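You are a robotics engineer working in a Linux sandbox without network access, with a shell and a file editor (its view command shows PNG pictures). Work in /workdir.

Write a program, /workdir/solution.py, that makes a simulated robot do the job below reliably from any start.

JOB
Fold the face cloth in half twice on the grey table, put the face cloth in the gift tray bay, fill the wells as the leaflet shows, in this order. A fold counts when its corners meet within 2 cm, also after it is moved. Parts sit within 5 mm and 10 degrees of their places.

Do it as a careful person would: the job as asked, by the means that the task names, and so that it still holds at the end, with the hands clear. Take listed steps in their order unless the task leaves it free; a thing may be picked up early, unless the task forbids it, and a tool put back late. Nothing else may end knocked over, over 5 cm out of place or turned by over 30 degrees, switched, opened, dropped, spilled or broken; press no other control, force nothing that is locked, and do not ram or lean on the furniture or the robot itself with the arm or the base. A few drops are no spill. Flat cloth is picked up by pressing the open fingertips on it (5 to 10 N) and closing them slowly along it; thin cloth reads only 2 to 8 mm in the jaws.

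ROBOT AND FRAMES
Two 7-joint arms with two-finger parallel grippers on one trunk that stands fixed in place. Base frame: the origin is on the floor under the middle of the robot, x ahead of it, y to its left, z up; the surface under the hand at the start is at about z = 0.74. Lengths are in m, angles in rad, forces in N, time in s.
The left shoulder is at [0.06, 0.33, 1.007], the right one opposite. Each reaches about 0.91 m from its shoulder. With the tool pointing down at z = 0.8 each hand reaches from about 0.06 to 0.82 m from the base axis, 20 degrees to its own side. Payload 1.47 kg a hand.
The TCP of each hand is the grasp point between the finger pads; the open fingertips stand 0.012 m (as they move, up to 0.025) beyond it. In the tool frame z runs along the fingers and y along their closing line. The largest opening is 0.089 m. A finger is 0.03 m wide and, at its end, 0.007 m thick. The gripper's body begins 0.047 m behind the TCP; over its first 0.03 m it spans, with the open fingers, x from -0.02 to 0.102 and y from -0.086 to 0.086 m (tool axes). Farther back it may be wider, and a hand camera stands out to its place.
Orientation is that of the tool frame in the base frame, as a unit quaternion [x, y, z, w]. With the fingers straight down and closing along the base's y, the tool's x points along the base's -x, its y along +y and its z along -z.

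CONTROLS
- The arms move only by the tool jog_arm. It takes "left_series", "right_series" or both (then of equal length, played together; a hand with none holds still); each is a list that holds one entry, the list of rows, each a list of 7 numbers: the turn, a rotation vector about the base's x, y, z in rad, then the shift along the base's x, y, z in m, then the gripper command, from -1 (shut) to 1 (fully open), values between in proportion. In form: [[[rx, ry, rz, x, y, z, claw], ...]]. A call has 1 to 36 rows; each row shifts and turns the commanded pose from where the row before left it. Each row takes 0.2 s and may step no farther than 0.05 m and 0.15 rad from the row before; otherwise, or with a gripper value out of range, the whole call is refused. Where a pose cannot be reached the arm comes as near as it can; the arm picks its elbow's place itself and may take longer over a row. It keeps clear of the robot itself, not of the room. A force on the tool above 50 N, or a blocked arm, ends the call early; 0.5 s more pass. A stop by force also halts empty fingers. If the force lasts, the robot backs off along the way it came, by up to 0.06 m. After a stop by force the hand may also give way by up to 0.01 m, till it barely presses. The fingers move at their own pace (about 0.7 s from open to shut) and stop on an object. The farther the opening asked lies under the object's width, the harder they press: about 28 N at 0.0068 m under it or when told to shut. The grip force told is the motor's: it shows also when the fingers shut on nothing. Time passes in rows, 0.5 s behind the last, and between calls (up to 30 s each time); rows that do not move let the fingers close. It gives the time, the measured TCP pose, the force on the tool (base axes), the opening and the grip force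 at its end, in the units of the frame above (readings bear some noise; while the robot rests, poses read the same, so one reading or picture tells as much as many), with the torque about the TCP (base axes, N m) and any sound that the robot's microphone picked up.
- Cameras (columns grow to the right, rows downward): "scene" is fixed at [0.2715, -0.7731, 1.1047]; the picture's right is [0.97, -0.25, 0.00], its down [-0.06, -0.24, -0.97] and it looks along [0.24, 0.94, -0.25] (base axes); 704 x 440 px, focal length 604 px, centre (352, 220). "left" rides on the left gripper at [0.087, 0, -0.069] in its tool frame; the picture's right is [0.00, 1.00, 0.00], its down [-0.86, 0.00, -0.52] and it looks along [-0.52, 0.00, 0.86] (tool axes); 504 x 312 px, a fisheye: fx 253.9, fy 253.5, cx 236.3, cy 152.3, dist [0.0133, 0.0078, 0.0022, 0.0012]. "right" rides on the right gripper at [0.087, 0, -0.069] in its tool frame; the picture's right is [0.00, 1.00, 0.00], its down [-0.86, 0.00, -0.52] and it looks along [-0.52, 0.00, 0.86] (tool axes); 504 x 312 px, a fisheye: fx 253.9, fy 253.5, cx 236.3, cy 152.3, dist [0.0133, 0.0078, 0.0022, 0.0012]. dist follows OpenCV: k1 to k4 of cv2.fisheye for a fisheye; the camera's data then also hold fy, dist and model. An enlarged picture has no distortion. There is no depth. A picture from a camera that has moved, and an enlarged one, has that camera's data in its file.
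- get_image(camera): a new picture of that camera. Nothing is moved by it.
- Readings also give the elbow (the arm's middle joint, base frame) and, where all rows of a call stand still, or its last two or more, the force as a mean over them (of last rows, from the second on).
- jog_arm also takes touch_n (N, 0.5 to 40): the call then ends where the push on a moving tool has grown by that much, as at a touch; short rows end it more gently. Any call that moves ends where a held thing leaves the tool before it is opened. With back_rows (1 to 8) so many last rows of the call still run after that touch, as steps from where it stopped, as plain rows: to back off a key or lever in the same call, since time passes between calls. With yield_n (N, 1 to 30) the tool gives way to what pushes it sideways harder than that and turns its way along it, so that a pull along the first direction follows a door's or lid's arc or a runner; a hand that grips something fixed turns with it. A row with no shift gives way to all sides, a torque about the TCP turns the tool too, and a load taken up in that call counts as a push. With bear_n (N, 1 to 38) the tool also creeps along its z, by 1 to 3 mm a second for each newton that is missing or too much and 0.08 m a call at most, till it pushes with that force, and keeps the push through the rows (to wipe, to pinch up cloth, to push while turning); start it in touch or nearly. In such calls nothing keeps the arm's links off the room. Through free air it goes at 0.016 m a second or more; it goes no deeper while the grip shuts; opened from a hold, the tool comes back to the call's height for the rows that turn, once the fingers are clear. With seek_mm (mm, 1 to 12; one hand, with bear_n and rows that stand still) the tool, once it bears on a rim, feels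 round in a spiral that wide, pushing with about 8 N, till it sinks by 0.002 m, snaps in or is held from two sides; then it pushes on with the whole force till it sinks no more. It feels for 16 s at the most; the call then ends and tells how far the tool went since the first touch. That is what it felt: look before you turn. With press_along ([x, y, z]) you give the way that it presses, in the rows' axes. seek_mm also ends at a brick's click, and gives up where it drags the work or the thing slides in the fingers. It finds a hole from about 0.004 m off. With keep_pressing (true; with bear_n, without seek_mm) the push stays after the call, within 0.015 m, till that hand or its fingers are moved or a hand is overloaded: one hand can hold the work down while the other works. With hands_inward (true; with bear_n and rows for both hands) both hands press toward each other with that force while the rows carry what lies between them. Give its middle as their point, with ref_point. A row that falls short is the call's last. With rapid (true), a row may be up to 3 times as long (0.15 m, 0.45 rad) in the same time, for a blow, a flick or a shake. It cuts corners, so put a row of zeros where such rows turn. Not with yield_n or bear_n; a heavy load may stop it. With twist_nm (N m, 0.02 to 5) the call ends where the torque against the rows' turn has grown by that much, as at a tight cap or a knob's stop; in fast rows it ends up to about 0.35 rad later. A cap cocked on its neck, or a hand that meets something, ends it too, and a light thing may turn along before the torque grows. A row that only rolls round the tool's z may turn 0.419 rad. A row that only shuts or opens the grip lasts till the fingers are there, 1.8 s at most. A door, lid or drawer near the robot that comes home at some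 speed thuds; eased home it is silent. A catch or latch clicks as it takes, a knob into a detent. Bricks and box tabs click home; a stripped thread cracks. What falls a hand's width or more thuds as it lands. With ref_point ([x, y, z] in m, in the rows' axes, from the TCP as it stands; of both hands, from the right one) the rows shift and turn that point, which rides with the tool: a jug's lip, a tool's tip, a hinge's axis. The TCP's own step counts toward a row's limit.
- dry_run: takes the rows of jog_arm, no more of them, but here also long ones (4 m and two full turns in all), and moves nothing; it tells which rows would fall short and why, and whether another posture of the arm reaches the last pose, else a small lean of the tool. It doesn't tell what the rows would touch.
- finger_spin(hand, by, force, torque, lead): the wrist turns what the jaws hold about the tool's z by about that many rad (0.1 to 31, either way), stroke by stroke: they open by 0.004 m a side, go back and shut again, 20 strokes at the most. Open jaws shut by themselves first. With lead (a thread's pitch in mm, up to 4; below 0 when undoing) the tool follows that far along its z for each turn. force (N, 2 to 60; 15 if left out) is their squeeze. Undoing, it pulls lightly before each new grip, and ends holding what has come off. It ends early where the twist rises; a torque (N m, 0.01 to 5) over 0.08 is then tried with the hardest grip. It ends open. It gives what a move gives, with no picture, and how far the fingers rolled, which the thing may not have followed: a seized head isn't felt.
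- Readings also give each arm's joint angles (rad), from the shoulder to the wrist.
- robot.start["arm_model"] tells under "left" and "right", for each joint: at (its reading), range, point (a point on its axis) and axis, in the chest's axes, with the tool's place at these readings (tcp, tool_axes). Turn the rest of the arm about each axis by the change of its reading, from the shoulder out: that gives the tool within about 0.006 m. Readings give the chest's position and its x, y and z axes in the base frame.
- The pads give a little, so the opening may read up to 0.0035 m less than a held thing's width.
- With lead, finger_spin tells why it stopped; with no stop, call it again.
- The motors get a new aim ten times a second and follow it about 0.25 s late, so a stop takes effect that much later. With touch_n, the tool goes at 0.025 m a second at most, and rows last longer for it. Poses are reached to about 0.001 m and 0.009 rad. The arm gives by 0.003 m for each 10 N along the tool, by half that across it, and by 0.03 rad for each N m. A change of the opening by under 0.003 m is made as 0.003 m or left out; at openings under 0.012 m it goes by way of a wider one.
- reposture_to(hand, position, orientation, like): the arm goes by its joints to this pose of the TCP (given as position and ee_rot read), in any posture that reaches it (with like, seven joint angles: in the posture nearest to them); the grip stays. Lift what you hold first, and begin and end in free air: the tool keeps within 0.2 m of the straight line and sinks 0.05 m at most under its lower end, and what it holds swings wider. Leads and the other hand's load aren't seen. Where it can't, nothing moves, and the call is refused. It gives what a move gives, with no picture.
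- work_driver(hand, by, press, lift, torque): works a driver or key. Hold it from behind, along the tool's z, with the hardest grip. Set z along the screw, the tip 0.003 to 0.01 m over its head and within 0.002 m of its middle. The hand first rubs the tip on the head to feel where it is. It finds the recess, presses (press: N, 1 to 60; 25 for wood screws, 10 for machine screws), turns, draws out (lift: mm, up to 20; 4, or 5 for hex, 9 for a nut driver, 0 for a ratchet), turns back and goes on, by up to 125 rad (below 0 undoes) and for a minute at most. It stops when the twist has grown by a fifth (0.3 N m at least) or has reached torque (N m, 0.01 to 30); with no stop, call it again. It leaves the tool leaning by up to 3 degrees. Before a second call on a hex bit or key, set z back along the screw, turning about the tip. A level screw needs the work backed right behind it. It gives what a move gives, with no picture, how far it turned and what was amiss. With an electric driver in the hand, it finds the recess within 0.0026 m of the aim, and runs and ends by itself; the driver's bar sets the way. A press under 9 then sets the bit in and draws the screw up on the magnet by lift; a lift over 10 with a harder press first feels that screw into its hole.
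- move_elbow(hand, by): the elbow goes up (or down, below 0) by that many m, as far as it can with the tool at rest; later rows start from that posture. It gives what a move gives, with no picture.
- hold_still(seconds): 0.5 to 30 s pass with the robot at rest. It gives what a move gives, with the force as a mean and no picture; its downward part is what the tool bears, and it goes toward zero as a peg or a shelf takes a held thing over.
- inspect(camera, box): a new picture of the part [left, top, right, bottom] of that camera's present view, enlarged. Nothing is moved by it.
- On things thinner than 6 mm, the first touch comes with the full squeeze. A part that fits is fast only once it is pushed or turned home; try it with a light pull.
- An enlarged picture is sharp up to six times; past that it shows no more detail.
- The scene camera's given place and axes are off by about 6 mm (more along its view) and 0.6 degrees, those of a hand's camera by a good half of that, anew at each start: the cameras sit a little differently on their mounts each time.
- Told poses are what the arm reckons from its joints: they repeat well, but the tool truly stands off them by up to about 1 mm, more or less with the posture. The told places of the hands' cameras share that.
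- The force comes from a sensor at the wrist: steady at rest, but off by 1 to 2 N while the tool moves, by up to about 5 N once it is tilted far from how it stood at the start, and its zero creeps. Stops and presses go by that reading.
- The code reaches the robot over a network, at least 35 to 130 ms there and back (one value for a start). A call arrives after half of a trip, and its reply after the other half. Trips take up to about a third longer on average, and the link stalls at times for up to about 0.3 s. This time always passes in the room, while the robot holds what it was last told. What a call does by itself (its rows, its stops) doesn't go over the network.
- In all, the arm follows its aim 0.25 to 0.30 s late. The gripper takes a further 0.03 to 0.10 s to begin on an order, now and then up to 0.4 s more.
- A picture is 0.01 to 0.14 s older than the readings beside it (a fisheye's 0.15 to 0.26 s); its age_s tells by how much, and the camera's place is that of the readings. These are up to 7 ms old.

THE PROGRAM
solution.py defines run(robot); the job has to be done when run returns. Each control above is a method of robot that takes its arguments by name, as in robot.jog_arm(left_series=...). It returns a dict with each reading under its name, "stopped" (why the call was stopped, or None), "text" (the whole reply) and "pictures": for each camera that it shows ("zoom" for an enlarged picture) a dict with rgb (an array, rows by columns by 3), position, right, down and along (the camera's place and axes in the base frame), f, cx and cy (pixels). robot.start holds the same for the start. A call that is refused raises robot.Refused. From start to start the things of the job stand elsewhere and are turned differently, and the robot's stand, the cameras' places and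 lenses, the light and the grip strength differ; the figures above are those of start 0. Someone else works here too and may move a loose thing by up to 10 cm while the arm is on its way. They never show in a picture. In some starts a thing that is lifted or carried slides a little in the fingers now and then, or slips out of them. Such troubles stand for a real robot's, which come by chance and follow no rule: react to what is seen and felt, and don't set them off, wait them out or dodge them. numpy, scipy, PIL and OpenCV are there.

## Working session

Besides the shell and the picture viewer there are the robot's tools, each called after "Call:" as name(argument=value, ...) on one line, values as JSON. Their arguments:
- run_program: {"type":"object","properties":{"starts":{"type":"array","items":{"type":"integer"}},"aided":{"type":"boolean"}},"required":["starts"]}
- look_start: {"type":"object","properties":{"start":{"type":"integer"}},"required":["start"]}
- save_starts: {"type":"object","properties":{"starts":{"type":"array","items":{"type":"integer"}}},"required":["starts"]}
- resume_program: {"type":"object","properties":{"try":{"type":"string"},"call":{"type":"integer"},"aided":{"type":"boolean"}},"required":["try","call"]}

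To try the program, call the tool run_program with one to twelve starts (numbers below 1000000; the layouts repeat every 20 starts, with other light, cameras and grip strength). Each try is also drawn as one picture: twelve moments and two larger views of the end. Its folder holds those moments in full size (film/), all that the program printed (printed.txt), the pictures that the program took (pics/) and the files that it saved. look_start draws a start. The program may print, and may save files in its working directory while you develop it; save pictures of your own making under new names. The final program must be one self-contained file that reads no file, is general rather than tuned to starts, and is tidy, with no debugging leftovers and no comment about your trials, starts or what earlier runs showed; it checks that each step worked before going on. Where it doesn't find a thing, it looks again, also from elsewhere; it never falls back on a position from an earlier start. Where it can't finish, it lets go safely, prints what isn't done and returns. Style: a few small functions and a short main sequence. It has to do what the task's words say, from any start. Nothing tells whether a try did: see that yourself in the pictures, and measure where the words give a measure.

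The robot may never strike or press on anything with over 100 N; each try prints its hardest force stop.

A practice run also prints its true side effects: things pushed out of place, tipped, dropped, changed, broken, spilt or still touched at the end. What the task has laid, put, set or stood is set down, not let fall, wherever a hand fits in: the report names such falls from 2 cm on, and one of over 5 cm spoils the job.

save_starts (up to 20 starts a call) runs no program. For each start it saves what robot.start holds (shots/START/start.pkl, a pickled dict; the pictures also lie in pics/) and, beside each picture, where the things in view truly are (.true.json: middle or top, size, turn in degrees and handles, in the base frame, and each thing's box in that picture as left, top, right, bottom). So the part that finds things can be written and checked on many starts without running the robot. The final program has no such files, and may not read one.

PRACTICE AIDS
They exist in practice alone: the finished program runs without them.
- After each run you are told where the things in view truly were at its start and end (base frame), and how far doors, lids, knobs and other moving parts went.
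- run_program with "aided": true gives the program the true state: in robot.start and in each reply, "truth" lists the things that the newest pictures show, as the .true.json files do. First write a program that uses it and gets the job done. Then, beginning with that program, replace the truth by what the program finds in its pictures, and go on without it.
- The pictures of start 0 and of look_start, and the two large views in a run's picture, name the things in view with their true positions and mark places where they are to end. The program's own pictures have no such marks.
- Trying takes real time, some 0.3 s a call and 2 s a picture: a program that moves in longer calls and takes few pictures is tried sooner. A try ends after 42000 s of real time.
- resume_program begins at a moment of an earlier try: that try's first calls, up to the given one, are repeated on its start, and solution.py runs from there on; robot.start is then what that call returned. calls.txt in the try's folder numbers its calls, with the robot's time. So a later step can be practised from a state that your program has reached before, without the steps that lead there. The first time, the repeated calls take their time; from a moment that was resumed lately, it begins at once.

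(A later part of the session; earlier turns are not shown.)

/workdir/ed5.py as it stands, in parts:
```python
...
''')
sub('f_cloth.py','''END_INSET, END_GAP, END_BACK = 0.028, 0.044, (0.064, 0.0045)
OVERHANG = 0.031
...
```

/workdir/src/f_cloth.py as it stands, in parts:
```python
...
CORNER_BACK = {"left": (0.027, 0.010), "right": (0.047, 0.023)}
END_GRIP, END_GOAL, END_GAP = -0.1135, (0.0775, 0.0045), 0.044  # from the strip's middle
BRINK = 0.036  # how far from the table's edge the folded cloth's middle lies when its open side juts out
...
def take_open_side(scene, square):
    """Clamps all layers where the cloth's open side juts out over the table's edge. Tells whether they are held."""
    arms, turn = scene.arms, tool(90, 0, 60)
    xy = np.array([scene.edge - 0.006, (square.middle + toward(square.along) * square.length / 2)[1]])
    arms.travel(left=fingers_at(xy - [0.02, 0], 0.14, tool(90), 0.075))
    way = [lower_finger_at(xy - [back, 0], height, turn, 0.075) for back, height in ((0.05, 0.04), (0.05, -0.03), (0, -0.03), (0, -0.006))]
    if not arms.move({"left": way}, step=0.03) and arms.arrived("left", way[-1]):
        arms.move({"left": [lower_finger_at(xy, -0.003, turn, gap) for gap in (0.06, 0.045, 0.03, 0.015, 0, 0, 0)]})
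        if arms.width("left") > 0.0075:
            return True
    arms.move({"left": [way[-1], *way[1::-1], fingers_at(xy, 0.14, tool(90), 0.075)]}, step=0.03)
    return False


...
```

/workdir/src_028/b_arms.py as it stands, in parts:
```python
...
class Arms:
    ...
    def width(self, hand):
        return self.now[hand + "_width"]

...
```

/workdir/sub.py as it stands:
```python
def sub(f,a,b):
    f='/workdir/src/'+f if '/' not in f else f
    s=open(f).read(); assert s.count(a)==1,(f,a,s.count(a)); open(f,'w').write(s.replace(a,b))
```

```bash
cd /workdir; cp -r src src_030; python - <<'E'
from sub import sub
sub('f_cloth.py','(0.0775, 0.0045)','(0.0725, 0.0045)')
sub('f_cloth.py','if arms.width("left") > 0.0075:\n            return True','if arms.width("left") > 0.009:\n            return True')
E
sh build.sh; cat src/a_head.py src/b_arms.py src/c_see.py src/d_scene.py
```

```text
"""Folds the face cloth twice, lays it in the gift tray's bay and fills the wells.

Lengths are in m and angles in degrees, in the base frame. Everything is found with the hand cameras.
"""
from collections import namedtuple
from contextlib import suppress
from itertools import permutations

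import cv2
import numpy as np
from scipy.ndimage import gaussian_filter1d, maximum_filter1d
from scipy.optimize import least_squares
from scipy.spatial import KDTree
from scipy.spatial.transform import Rotation

MM = 0.001
TABLE = 0.74
UP = np.array([0.0, 0.0, 1.0])
OPEN = 0.0888
SHOULDER = {"left": np.array([0.06, 0.33, 1.007]), "right": np.array([0.06, -0.33, 1.007])}

Shape = namedtuple("Shape", "width height top")  # top: the radius of the circle that its top shows
SOAP, VIAL, BALM = Shape(0.038, 0.025, 0.0178), Shape(0.025, 0.068, 0.0085), Shape(0.018, 0.064, 0.009)
SOAP_HUES = {"red": -5, "orange": 16, "yellow": 50, "green": 130, "blue": 221, "purple": 257}

# The tray's frame lies amid the six large wells, with y toward the bay. The wells are in the leaflet's order.
Well = namedtuple("Well", "kind shape at")
WELLS = [
    Well("red", SOAP, (-0.060, 0.0275)), Well("orange", SOAP, (0.0, 0.0275)), Well("yellow", SOAP, (0.060, 0.0275)),
    Well("green", SOAP, (-0.060, -0.0275)), Well("blue", SOAP, (0.0, -0.0275)), Well("purple", SOAP, (0.060, -0.0275)),
    Well("vial", VIAL, (0.074, -0.0767)), Well("vial", VIAL, (0.034, -0.0767)),
    Well("balm", BALM, (-0.004, -0.0767)), Well("balm", BALM, (-0.040, -0.0767)), Well("balm", BALM, (-0.076, -0.0767)),
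]
SHAPES = {well.kind: well.shape for well in WELLS}
TRAY_MIDDLE, TRAY_HALF = (0.0, 0.0715), (0.1, 0.175)
BAY_MIDDLE = (0.0, 0.149)
FLOOR, FOAM, WALL = TABLE + 0.004, TABLE + 0.016, TABLE + 0.024


class Trouble(Exception):
    """A step cannot be done."""


# ---------------------------------------------------------------- geometry

def unit(v):
    return v / np.linalg.norm(v, axis=-1, keepdims=True)


def dist(a, b):
    return np.linalg.norm(np.subtract(a, b), axis=-1)


def heading(v):
    return np.degrees(np.arctan2(v[1], v[0]))


def toward(angle):
    return np.stack([np.cos(np.radians(angle)), np.sin(np.radians(angle))], -1)


def wrap(angle):
    return (angle + 180) % 360 - 180


def cross(a, b):
    return a[..., 0] * b[..., 1] - a[..., 1] * b[..., 0]


def at_height(xy, z):
    xy = np.asarray(xy, float)
    return np.concatenate([xy, np.full(xy.shape[:-1] + (1,), z)], -1)


def on_tray(tray, local):
    """Base-frame place of points given in the frame of a tray (x, y, angle)."""
    local = np.asarray(local, float)
    return tray[:2] + local[..., :1] * toward(tray[2]) + local[..., 1:] * toward(tray[2] + 90)


def off_tray(tray, xy):
    """How far points lie outside the tray; below 0 inside it."""
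    d = xy - on_tray(tray, TRAY_MIDDLE)
    return np.maximum(abs(d @ toward(tray[2])) - TRAY_HALF[0], abs(d @ toward(tray[2] + 90)) - TRAY_HALF[1])


def rims(radius, length, axis=UP):
    """Points on the two ends of a cylinder, from its middle."""
    ring = Rotation.align_vectors(axis, UP)[0].apply(at_height(radius * toward(np.arange(0, 360, 30.0)), 0))
    return np.r_[ring - length / 2 * axis, ring + length / 2 * axis]


def tool(facing, lean=0.0, roll=0.0):
    """Fingers down, the camera toward `facing`; the fingers swung that way by `lean`, and to its right by `roll`."""
    return Rotation.from_euler("ZYX", [facing, -lean, -roll], degrees=True).as_matrix() @ np.diag([1.0, -1.0, -1.0])


def facing_and_lean(turn):
    return np.array([wrap(heading(-turn[:2, 1]) - 90), np.degrees(np.arctan2(turn[2, 0], -turn[2, 2]))])


def tip_length(opening):
    """How far the fingertips stand beyond the TCP: they swing on links as the jaws move."""
    return np.sqrt(0.055 ** 2 - (opening / 2 - 0.0089) ** 2) - 0.030


def tips_at(xy, z, turn, opening=0.01):
    """The TCP that puts the middle of the fingertips over xy and their lowest edge at height z."""
    return at_height(xy, z + 0.015 * abs(turn[2, 0])) - turn[:, 2] * tip_length(opening)


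def in_reach(hand, tcp, turn, spare=0.0):
    wrist = tcp - 0.247 * turn[:, 2] - SHOULDER[hand]
    along = wrist @ turn[:, 2]
    return np.hypot(along, np.linalg.norm(wrist - along * turn[:, 2]) - 0.076) < 0.617 - spare


def least_lean(hand, xy, z, facing):
    """The least lean with which the fingertips reach a place, or 90."""
    for lean in range(75):
        turn = tool(facing, lean)
        if in_reach(hand, tips_at(xy, z, turn), turn):
            return lean
    return 90


def outward(hand, xy):
    return heading(xy[:2] - SHOULDER[hand][:2])


def within_reach(hand, via, point, spare=0.0):
    """A Via swung about a point toward the shoulder, no farther than is needed to reach it."""
    for angle in np.radians(np.arange(0, 50, 2)):
        swing = Rotation.from_rotvec(angle * at_height(toward(outward(hand, point) - 90), 0)).as_matrix()
        swung = Via(point + swing @ (via.tcp - point), swing @ via.turn, via.opening)
        if in_reach(hand, swung.tcp, swung.turn, spare):
            break
    return swung


# ---------------------------------------------------------------- arms and cameras

# A point of a hand's way; what is None stays as it is.
Via = namedtuple("Via", "tcp turn opening", defaults=(None, None, None))
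REST = {"left": Via((0.36, 0.46, 1.05), tool(10, 10)), "right": Via((0.45, -0.43, 1.1), tool(-10, 10))}
MIDDLE_FACING = {"left": -60, "right": 50}


class Arms:
    def __init__(self, robot):
        self.robot, self.now = robot, robot.start
        self.asked = {hand: min(self.width(hand), OPEN) for hand in SHOULDER}
        self.mount = {hand: np.zeros(6) for hand in SHOULDER}
        self.lens = {}
        for hand in SHOULDER:
            picture, (tcp, turn) = robot.start["pictures"][hand], self.pose(hand)
            self.lens[hand] = dict(picture, position=(np.array(picture["position"]) - tcp) @ turn,
                                   axes=turn.T @ camera_axes(picture), cast=colour_cast(picture["rgb"]))

    def pose(self, hand):
        return np.array(self.now[hand + "_position"]), Rotation.from_quat(self.now[hand + "_ee_rot"]).as_matrix()

    def width(self, hand):
        return self.now[hand + "_width"]

    def move(self, ways, step=0.045, swing=0.14, **options):
        """Takes each hand along its list of Vias, together. Tells whether the call was stopped."""
        state = {hand: Via(*self.pose(hand), self.asked[hand]) for hand in ways}
        rows = {hand: [] for hand in ways}
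        for vias in zip(*ways.values()):
            legs = {}
            for hand, via in zip(ways, vias):
                old = state[hand]
                new = state[hand] = Via(*(o if n is None else n for o, n in zip(old, via)))
                legs[hand] = np.r_[Rotation.from_matrix(new.turn @ old.turn.T).as_rotvec(), np.subtract(new.tcp, old.tcp)]
            count = 1 + int(max(max(dist(leg[:3], 0) / swing, dist(leg[3:], 0) / step) for leg in legs.values()))
            for hand, leg in legs.items():
                rows[hand] += [[*leg / count, state[hand].opening / OPEN * 2 - 1]] * count
        for first in range(0, len(rows[hand]), 36):
            series = {hand + "_series": [np.array(rows[hand][first:first + 36]).tolist()] for hand in ways}
            self.now = self.robot.jog_arm(**series, **options)
            if self.now["stopped"]:
                break
        self.asked.update({hand: state[hand].opening for hand in ways})
        return bool(self.now["stopped"])

    def glide(self, ways):
        """A brisk move through free air. The wrist turns the way that keeps it off its stop."""
        legs = {hand: [self.halfway(hand, via), via, Via()] for hand, via in ways.items()}
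        if self.move(legs, step=0.08, swing=0.3, rapid=True):
            raise Trouble("a hand was stopped on its way: " + self.now["stopped"])

    def halfway(self, hand, via):
        tcp, turn = self.pose(hand)
        goal = Via(*(o if n is None else n for o, n in zip((tcp, turn, None), via)))
        facings, leans = np.transpose([facing_and_lean(turn), facing_and_lean(goal.turn)])
        facings = wrap(facings - MIDDLE_FACING[hand]) + MIDDLE_FACING[hand]
        return Via((tcp + goal.tcp) / 2, tool(facings.mean(), leans.mean()), via.opening)

    def arrived(self, hand, via):
        tcp, turn = self.pose(hand)
        return dist(tcp, via.tcp) < 0.015 and (via.turn is None or dist(turn, via.turn).max() < 0.1)

    def wound_up(self, hand):
        """Whether the shoulder is about to run into its stop as the arm reaches out."""
        swivel, lift = self.now[hand + "_joint angles"][:2]
        return lift < 0 and abs(swivel) > 2.6

    def approach(self, ways):
        """Brings hands to their Vias; an arm that gets stuck goes on in another posture. Tells whether they got there."""
        self.glide(ways)
        for hand, via in ways.items():
            if self.wound_up(hand) or not self.arrived(hand, via):
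                self.reposture(hand, via)
                self.glide({hand: via})
        return all(self.arrived(hand, via) for hand, via in ways.items())

    def travel(self, **ways):
        if not self.approach(ways):
            raise Trouble("a hand cannot reach its place")

    def reposture(self, hand, via):
        """Backs off and goes above a Via, or else to rest, in the posture from which the arm stretches out freely."""
        (tcp, turn), side = self.pose(hand), np.sign(SHOULDER[hand][1])
        self.glide({hand: Via(tcp + 0.08 * unit(SHOULDER[hand] + UP - tcp))})
        high = Via(at_height(via.tcp[:2], max(via.tcp[2], TABLE + 0.17)), turn if via.turn is None else via.turn)
        for goal in (within_reach(hand, high, high.tcp, 0.02), REST[hand]):
            with suppress(self.robot.Refused):
                self.now = self.robot.reposture_to(hand=hand, position=list(goal.tcp), like=[-side, 0.5, side, 2, 0, 1, 0],
                                                   orientation=Rotation.from_matrix(goal.turn).as_quat().tolist())
                return

    def picture(self, hand, point, radius):
        """An undistorted picture of what lies within about `radius` of a point, taken once the arm is at rest."""
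        self.now = self.robot.hold_still(seconds=0.5)
        (tcp, turn), lens = self.pose(hand), self.lens[hand]
        ray = ((point - tcp) @ turn - lens["position"]) @ lens["axes"]
        middle = np.array([lens["cx"], lens["cy"]]) + lens["f"] * np.arccos(unit(ray)[2]) * unit(ray[:2])
        half = lens["f"] * np.arctan(radius / dist(ray, 0))
        size = np.array(lens["rgb"].shape[1::-1])
        box = np.r_[np.clip(middle - half, 0, size - 40), np.clip(middle + half, 40, size)]
        picture = self.robot.inspect(camera=hand, box=[int(v) for v in box])["pictures"]["zoom"]
        picture = dict(picture, hand=hand, axes=camera_axes(picture), body=turn @ lens["axes"],
                       rgb=without_cast(picture["rgb"], lens["cast"]))
        return without_fingers(remounted(picture, self.mount[hand]), tcp, turn, self.width(hand))

    def look(self, hand, point, facing, distance, radius, lean=22, slant=0, aside=0):
        """A picture of a point. The line of sight is `slant` off straight down toward `facing`, and `aside` to its right."""
        turn, camera = tool(facing, lean), point - distance * tool(facing, slant, aside)[:, 2]
        self.approach({hand: within_reach(hand, Via(camera - turn @ self.lens[hand]["position"], turn), point, 0.012)})
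        return self.picture(hand, point, radius)


# ---------------------------------------------------------------- pictures

def camera_axes(picture):
    return np.array([picture["right"], picture["down"], picture["along"]], float).T


def colour_cast(rgb):
    """The tint that a camera gives to grey things, from a wide view of the mostly grey room."""
    rgb = rgb[(rgb.min(2) > 40) & (rgb.max(2) < 240)].astype(np.float32)
    tint = rgb / rgb.mean(1, keepdims=True)
    cast = np.median(tint, 0)
    for _ in range(3):
        cast = np.median(tint[dist(tint, cast) < 0.12], 0)
    return cast


def without_cast(rgb, cast):
    return np.minimum(cv2.GaussianBlur(rgb.astype(np.float32), (0, 0), 1.0) / cast, 255 / cast.max())


def without(picture, bodies):
    """The picture with nan where it shows some convex bodies, each given by points."""
    hidden = np.zeros(picture["rgb"].shape[:2], np.uint8)
    for body in bodies:
        cv2.fillConvexPoly(hidden, cv2.convexHull(np.clip(pixels(picture, body), -2e4, 2e4).astype(np.int32)), 1)
    return dict(picture, rgb=np.where(hidden[..., None], np.float32("nan"), picture["rgb"]))


def without_fingers(picture, tcp, turn, opening):
    finger = np.array([[x, opening / 2 + y, tip_length(opening) - back] for x in (-0.02, 0.02)
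                       for back, y in ((-0.004, -0.004), (-0.004, 0.012), (0.06, -0.004), (0.06, 0.04))])
    return without(picture, [tcp + (finger * [1, side, 1]) @ turn.T for side in (-1, 1)])


def remounted(picture, error):
    """The picture with its camera shifted and turned on the mount by `error`."""
    body = picture["body"]
    return dict(picture, position=picture["position"] + body @ error[:3],
                axes=Rotation.from_rotvec(body @ error[3:]).as_matrix() @ picture["axes"])


def pixels(picture, points):
    seen = (points - picture["position"]) @ picture["axes"]
    return picture["f"] * seen[..., :2] / np.maximum(seen[..., 2:], 1e-4) + [picture["cx"], picture["cy"]]


def places(picture, uv, z):
    rays = at_height((uv - [picture["cx"], picture["cy"]]) / picture["f"], 1.0) @ picture["axes"].T
    return (picture["position"] + rays * (z - picture["position"][2]) / rays[..., 2:])[..., :2]


def colours(picture, xy, z):
    """The colours seen at a sheet of points at height z; nan outside the picture."""
    uv = pixels(picture, at_height(xy, z)).astype(np.float32)
    return cv2.remap(picture["rgb"], uv[..., 0], uv[..., 1], cv2.INTER_LINEAR, borderValue=(np.nan,) * 3)


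def grid(middle, half):
    low, high = np.subtract(middle, half), np.add(middle, half)
    return np.stack(np.meshgrid(*(np.arange(a, b, MM) for a, b in zip(low, high)), indexing="ij"), -1)


def roundness(pictures, xy, z, radius):
    """For each point of a grid, how well (up to 1) the pictures show a level circle round it at height z."""
    total, count = 0, 0
    for picture in pictures:
        dx, dy = np.gradient(colours(picture, xy, z), axis=(0, 1))
        edge = ((dx + 1j * dy) ** 2).sum(2)
        count, edge = count + np.isfinite(edge), np.nan_to_num(edge)
        total = total + edge / (abs(edge) + 60)
    edge = total / np.maximum(count, min(2, len(pictures)))
    span = np.arange(-int(radius / MM) - 4, int(radius / MM) + 5)
    offset = span[:, None] + 1j * span
    ring = np.exp(-0.5 * ((abs(offset) - radius / MM) / 1.1) ** 2)
    ring = ring / ring.sum() * np.exp(2j * np.angle(offset))
    return cv2.filter2D(edge.real, -1, ring.real) + cv2.filter2D(edge.imag, -1, ring.imag)


def tints(pictures, xy, z):
    """Hue, saturation and brightness that each picture shows at a grid of points at height z."""
    seen = [colours(picture, xy, z) for picture in pictures]
    return [(np.isfinite(rgb[..., 0]), *cv2.split(cv2.cvtColor(np.nan_to_num(rgb), cv2.COLOR_RGB2HSV))) for rgb in seen]


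def share(sheets, radius, test):
    """For each point of the grid, the share of a ring round it whose tints pass a test."""
    passed = sum(shown & test(*hsv) for shown, *hsv in sheets) / np.maximum(sum(shown for shown, *_ in sheets), min(2, len(sheets)))
    span = np.arange(-20, 21)
    ring = np.exp(-0.5 * (abs(span[:, None] + 1j * span) - radius / MM) ** 2)
    return cv2.filter2D(passed, -1, ring / ring.sum())


def peaks(score, xy, least):
    top = (score >= cv2.dilate(score, np.ones((25, 25)))) & (score > least)
    return xy[top][np.argsort(-score[top])]


RAYS = np.arange(0, 360, 6.0)


def border(picture, middle, z, radius):
    """For each ray from a middle, the distance, near `radius`, at which the colour outside ends; or None."""
    radii = np.arange(radius + 4 * MM, radius - 4 * MM, -0.2 * MM)
    seen = np.log(colours(picture, middle + toward(RAYS)[:, None] * radii[:, None], z) + 10)
    if np.isnan(seen).any():
        return None
    change = dist(seen, seen[:, :5].mean(1, keepdims=True))
    return radii[(change > np.minimum(0.5 * change.max(1, keepdims=True), 0.3)).argmax(1)]


def circle(picture, middle, z, radius):
    """The exact middle of a level circle near `middle`, or None."""
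    terms = np.c_[toward(RAYS), np.ones(len(RAYS))]
    for _ in range(3):
        edge, kept = border(picture, middle, z, radius), np.ones(len(RAYS), bool)
        if edge is None:
            return None
        for _ in range(4):
            fit = np.linalg.lstsq(terms[kept], edge[kept], rcond=None)[0]
            miss = abs(terms @ fit - edge)
            kept = miss < max(0.5 * MM, 2 * np.median(miss))
        middle = middle + fit[:2]
    return middle if np.median(miss) < 0.2 * MM + 0.03 * radius and abs(fit[2] - radius) < 2 * MM else None


# ---------------------------------------------------------------- tray, table and parts

Part = namedtuple("Part", "kind at lobe", defaults=(None,))  # lobe: the heading of one of a soap's twelve lobes
CLOSE = 0.2  # parts and wells are sighted from the same distance, so that what is left of the camera's error cancels


def well_circle(well, filled):
    """Height and radius of the circle that a well shows: its rim, or the top of its part."""
    return (FLOOR + well.shape.height, well.shape.top) if filled else (FOAM, well.shape.width / 2 + 0.7 * MM)


def find_tray(picture, near, within, filled=()):
    """The tray's (x, y, angle) from the pattern of its wells, or None. Given a rough angle, half of them will do."""
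    xy = grid(near[:2], within + 0.12)
    circles = [well_circle(well, well in filled) for well in WELLS]
    scores = {c: roundness([picture], xy, *c) for c in set(circles)}
    lenient = {c: cv2.dilate(score, np.ones((3, 3))) for c, score in scores.items()}
    local = np.array([well.at for well in WELLS])
    angles = np.arange(0, 360, 1.5) if len(near) == 2 else near[2] + np.arange(-30, 31, 1.0)
    needed = 10 if len(near) == 2 else 5
    best, tray = 0, None
    for anchor in (1, 4):
        offsets = local - local[anchor]
        turned = offsets[:, :1, None] * toward(angles) + offsets[:, 1:, None] * toward(angles + 90)
        for start in peaks(scores[circles[anchor]], xy, 0.25)[:20]:
            cells = np.clip(np.rint((start + turned - xy[0, 0]) / MM).astype(int), 0, np.array(xy.shape[:2]) - 1)
            seen = np.array([lenient[c][cell[:, 0], cell[:, 1]] for c, cell in zip(circles, cells)])
            fits = seen.mean(0) * ((seen > 0.3).sum(0) >= needed)
            angle = angles[fits.argmax()]
            origin = on_tray(np.r_[start, angle], -local[anchor])
            if fits.max() > best and abs(origin - near[:2]).max() < within:
                best, tray = fits.max(), np.r_[origin, wrap(angle)]
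    return tray


def search_tray(arms, filled=()):
    for spot in ((0.62, -0.1), (0.55, 0.1), (0.55, -0.35), (0.7, -0.2), (0.4, -0.1)):
        picture = arms.look("right", at_height(spot, FOAM), 0, 0.42, 0.28, lean=30, slant=10)
        tray = find_tray(picture, spot, 0.22, filled)
        if tray is not None:
            return tray
    raise Trouble("the gift tray was not found")


def calibrate(arms, pictures, tray):
    """Finds how each camera really sits on its mount, from the wells' rims seen from several sides."""
    sightings = []
    for picture in pictures:
        seen = find_tray(picture, tray, 0.025)
        for well in WELLS if seen is not None else []:
            middle = circle(picture, on_tray(seen, well.at), *well_circle(well, False))
            if middle is not None:
                sightings.append((picture, well.at, pixels(picture, at_height(middle, FOAM))))

    def misfit(x):
        error = {"left": x[:6], "right": x[6:12]}
        misses = [pixels(remounted(p, error[p["hand"]]), at_height(on_tray(x[12:], at), FOAM)) - uv for p, at, uv in sightings]
        return np.r_[2 * np.arcsinh(np.ravel(misses)), x[:12] / np.tile([0.003] * 2 + [0.005] * 4, 2)]

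    x = least_squares(misfit, np.r_[np.zeros(12), tray], x_scale="jac").x
    arms.mount = {"left": x[:6], "right": x[6:12]}
    return x[12:]


def front_edge(pictures, tray, nearest):
    """The x of the table's front edge: the straight border just before the nearest part that all pictures agree on."""
    xy = grid((nearest - 0.04, tray[1] + 0.15), (0.04, 0.25))
    steps = [abs(np.gradient(np.log(colours(p, xy, TABLE).mean(2) + 10), axis=0)) for p in pictures]
    strength = np.ma.median(np.ma.median(np.ma.masked_invalid(steps), axis=2), axis=0).filled(0)
    return xy[gaussian_filter1d(strength, 1.5).argmax(), 0, 0]


def is_brown(hue, saturation, brightness):
    """The vials' brown, which is redder than the tray's card."""
    return (abs(wrap(hue - 11)) < 13) & (saturation > 0.28) & (brightness < 180)


def is_soap(kind, hue, saturation):
    return (abs(wrap(hue - SOAP_HUES[kind])) < 12) & (saturation > 0.3)


def find_parts(pictures, xy, least=0.42, ground=TABLE):
    """The upright parts within a grid, the clearest first: round tops of the right colour, or a vial's brown shoulder."""
    soap, balm = (roundness(pictures, xy, ground + shape.height, shape.top) for shape in (SOAP, BALM))
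    sides = tints(pictures, xy, ground + 0.018)
    scores = {kind: soap * (share(sides, 0.016, lambda h, s, v: is_soap(kind, h, s)) > 0.4) for kind in SOAP_HUES}
    tops = tints(pictures, xy, ground + 0.066)
    scores["balm"] = balm * (share(tops, 0.005, lambda h, s, v: (s < 0.2) & (v > 120)) > 0.75)
    shoulders = tints(pictures, xy, ground + 0.044)
    on, beside = (share(shoulders, radius, is_brown) for radius in (0.0105, 0.018))
    scores["vial"] = (1.5 * on - beside) * share(tops, 0.005, lambda h, s, v: (s < 0.25) | (v < 50))
    found = [(score[tuple(np.rint((at - xy[0, 0]) / MM).astype(int))] + (kind != "balm"), Part(kind, at))
             for kind, score in scores.items() for at in peaks(score, xy, least)]
    parts = []
    for _, part in sorted(found, key=lambda item: -item[0]):
        if all(dist(part.at, p.at) > (SHAPES[part.kind].width + SHAPES[p.kind].width) / 2 - 3 * MM for p in parts):
            parts.append(part)
    return parts


class Scene:
    """What is known of the table: tray, front edge, cloth, standing and fallen parts, filled wells, and where a part was lost."""

    def __init__(self, arms):
        self.arms, self.filled, self.fallen, self.lost, self.cloth = arms, [], [], None, np.zeros((1, 2))
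        arms.travel(left=REST["left"]._replace(opening=OPEN), right=Via(arms.pose("right")[0] + 0.03 * UP, None, OPEN))
        self.tray = search_tray(arms)
        pictures = self.overview()
        wells = at_height(on_tray(self.tray, (0, -0.02)), FOAM)
        close = [arms.look("right", wells, facing, CLOSE, 0.13) for facing in (90, 0, -90)]
        arms.travel(right=REST["right"])
        between = at_height(self.tray[:2] + [-0.08, 0.1], FOAM)
        pictures += [arms.look("left", between, facing, 0.42, 0.28, 35, 15) for facing in (-90, -10)]
        arms.travel(left=REST["left"])
        self.tray = calibrate(arms, pictures + close, self.tray)
        pictures = [remounted(picture, arms.mount[picture["hand"]]) for picture in pictures]
        self.front = self.tray[:2] + [-0.13, 0.17]
        self.note_parts(pictures)
        self.edge = front_edge(pictures, self.tray, min([part.at[0] for part in self.parts] + [self.tray[0] - 0.2]))

    def overview(self):
        """Three pictures of the table before the tray, from different sides."""
        views = (((-0.17, 0.20), 0, 22, 5), ((-0.17, 0.08), 170, 8, -20), ((-0.16, 0.02), 80, 22, 5))
        return [self.arms.look("right", at_height(self.tray[:2] + shift, TABLE), facing, 0.4, 0.28, lean, slant)
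                for shift, facing, lean, slant in views]

    def all_round(self, xy):
        """Three slanting pictures of a place. Near the robot the hand keeps to the side."""
        facing = outward("right", xy) if xy[0] > 0.5 else 75
        return [self.arms.look("right", at_height(xy, FOAM), facing, 0.28, 0.13, slant + 17, slant, aside)
                for slant, aside in ((-10, -24), (24, 0), (-10, 24))]

    def missing(self):
        """The kinds of the parts that neither stand on the table nor sit in their wells."""
        kinds = [well.kind for well in WELLS if well not in self.filled]
        for part in self.parts:
            kinds.remove(part.kind)
        return kinds

    def note_parts(self, pictures):
        self.parts = []
        for part in find_parts(pictures, grid(self.front, (0.2, 0.38))):
            if part.kind in self.missing() and off_tray(self.tray, part.at) > 0:
                self.parts.append(part)

    def note_tray(self):
        self.arms.asked["right"] = OPEN
        picture = self.arms.look("right", at_height(self.tray[:2], FOAM), 0, 0.36, 0.24, 26, 5)
        tray = find_tray(picture, self.tray, 0.12, self.filled)
        self.tray = search_tray(self.arms, self.filled) if tray is None else tray

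    def note_wells(self):
        """Sees which wells hold their part. One that was not put in by hand has to show its top clearly in place."""
        middle = on_tray(self.tray, (0, -0.03))
        pictures = self.all_round(middle)
        seen = find_parts(pictures, grid(middle, 0.13), 0.3, FLOOR)

        def holds_part(well):
            at = on_tray(self.tray, well.at)
            sharp = roundness(pictures, grid(at, 0.03), *well_circle(well, True))[28:33, 28:33].max() > 0.65
            return any(part.kind == well.kind and dist(part.at, at) < 0.008 for part in seen) and (sharp or well in self.filled)
        self.filled = [well for well in WELLS if holds_part(well)]

    def note_cloth(self, outline):
        middle = outline.mean(0)
        self.cloth = np.vstack([middle + scale * (outline[::20] - middle) for scale in (0.85, 0.5, 0.15)])

    def standing(self):
        """Place, radius and top of each part, loose or in its well."""
        parts = [(p.at, SHAPES[p.kind], TABLE) for p in self.parts]
        parts += [(on_tray(self.tray, well.at), well.shape, FLOOR) for well in self.filled]
        return [(at, shape.width / 2, ground + shape.height) for at, shape, ground in parts]

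    def off_cloth(self, xy):
        return KDTree(self.cloth).query(xy)[0] - 0.015

    def obstacles(self, xy):
        """For each thing on the table, how far the places lie beside it, and the height of its top."""
        off = off_tray(self.tray, xy)
        things = [(off, FOAM), (np.maximum(off, -off - 0.004), WALL), (self.off_cloth(xy), TABLE + 0.04)]
        things += [(dist(xy, stray.middle[:2]) - 0.035, stray.middle[2] + 0.03) for stray in self.fallen]
        return things + [(dist(xy, at) - radius, top) for at, radius, top in self.standing()]

    def room(self, points):
        """The least gap between a set of points in space and the things on the table."""
        gaps = [np.maximum(beside, points[..., 2] - top) for beside, top in self.obstacles(points[..., :2])]
        return np.min(gaps, 0).min(-1)
```

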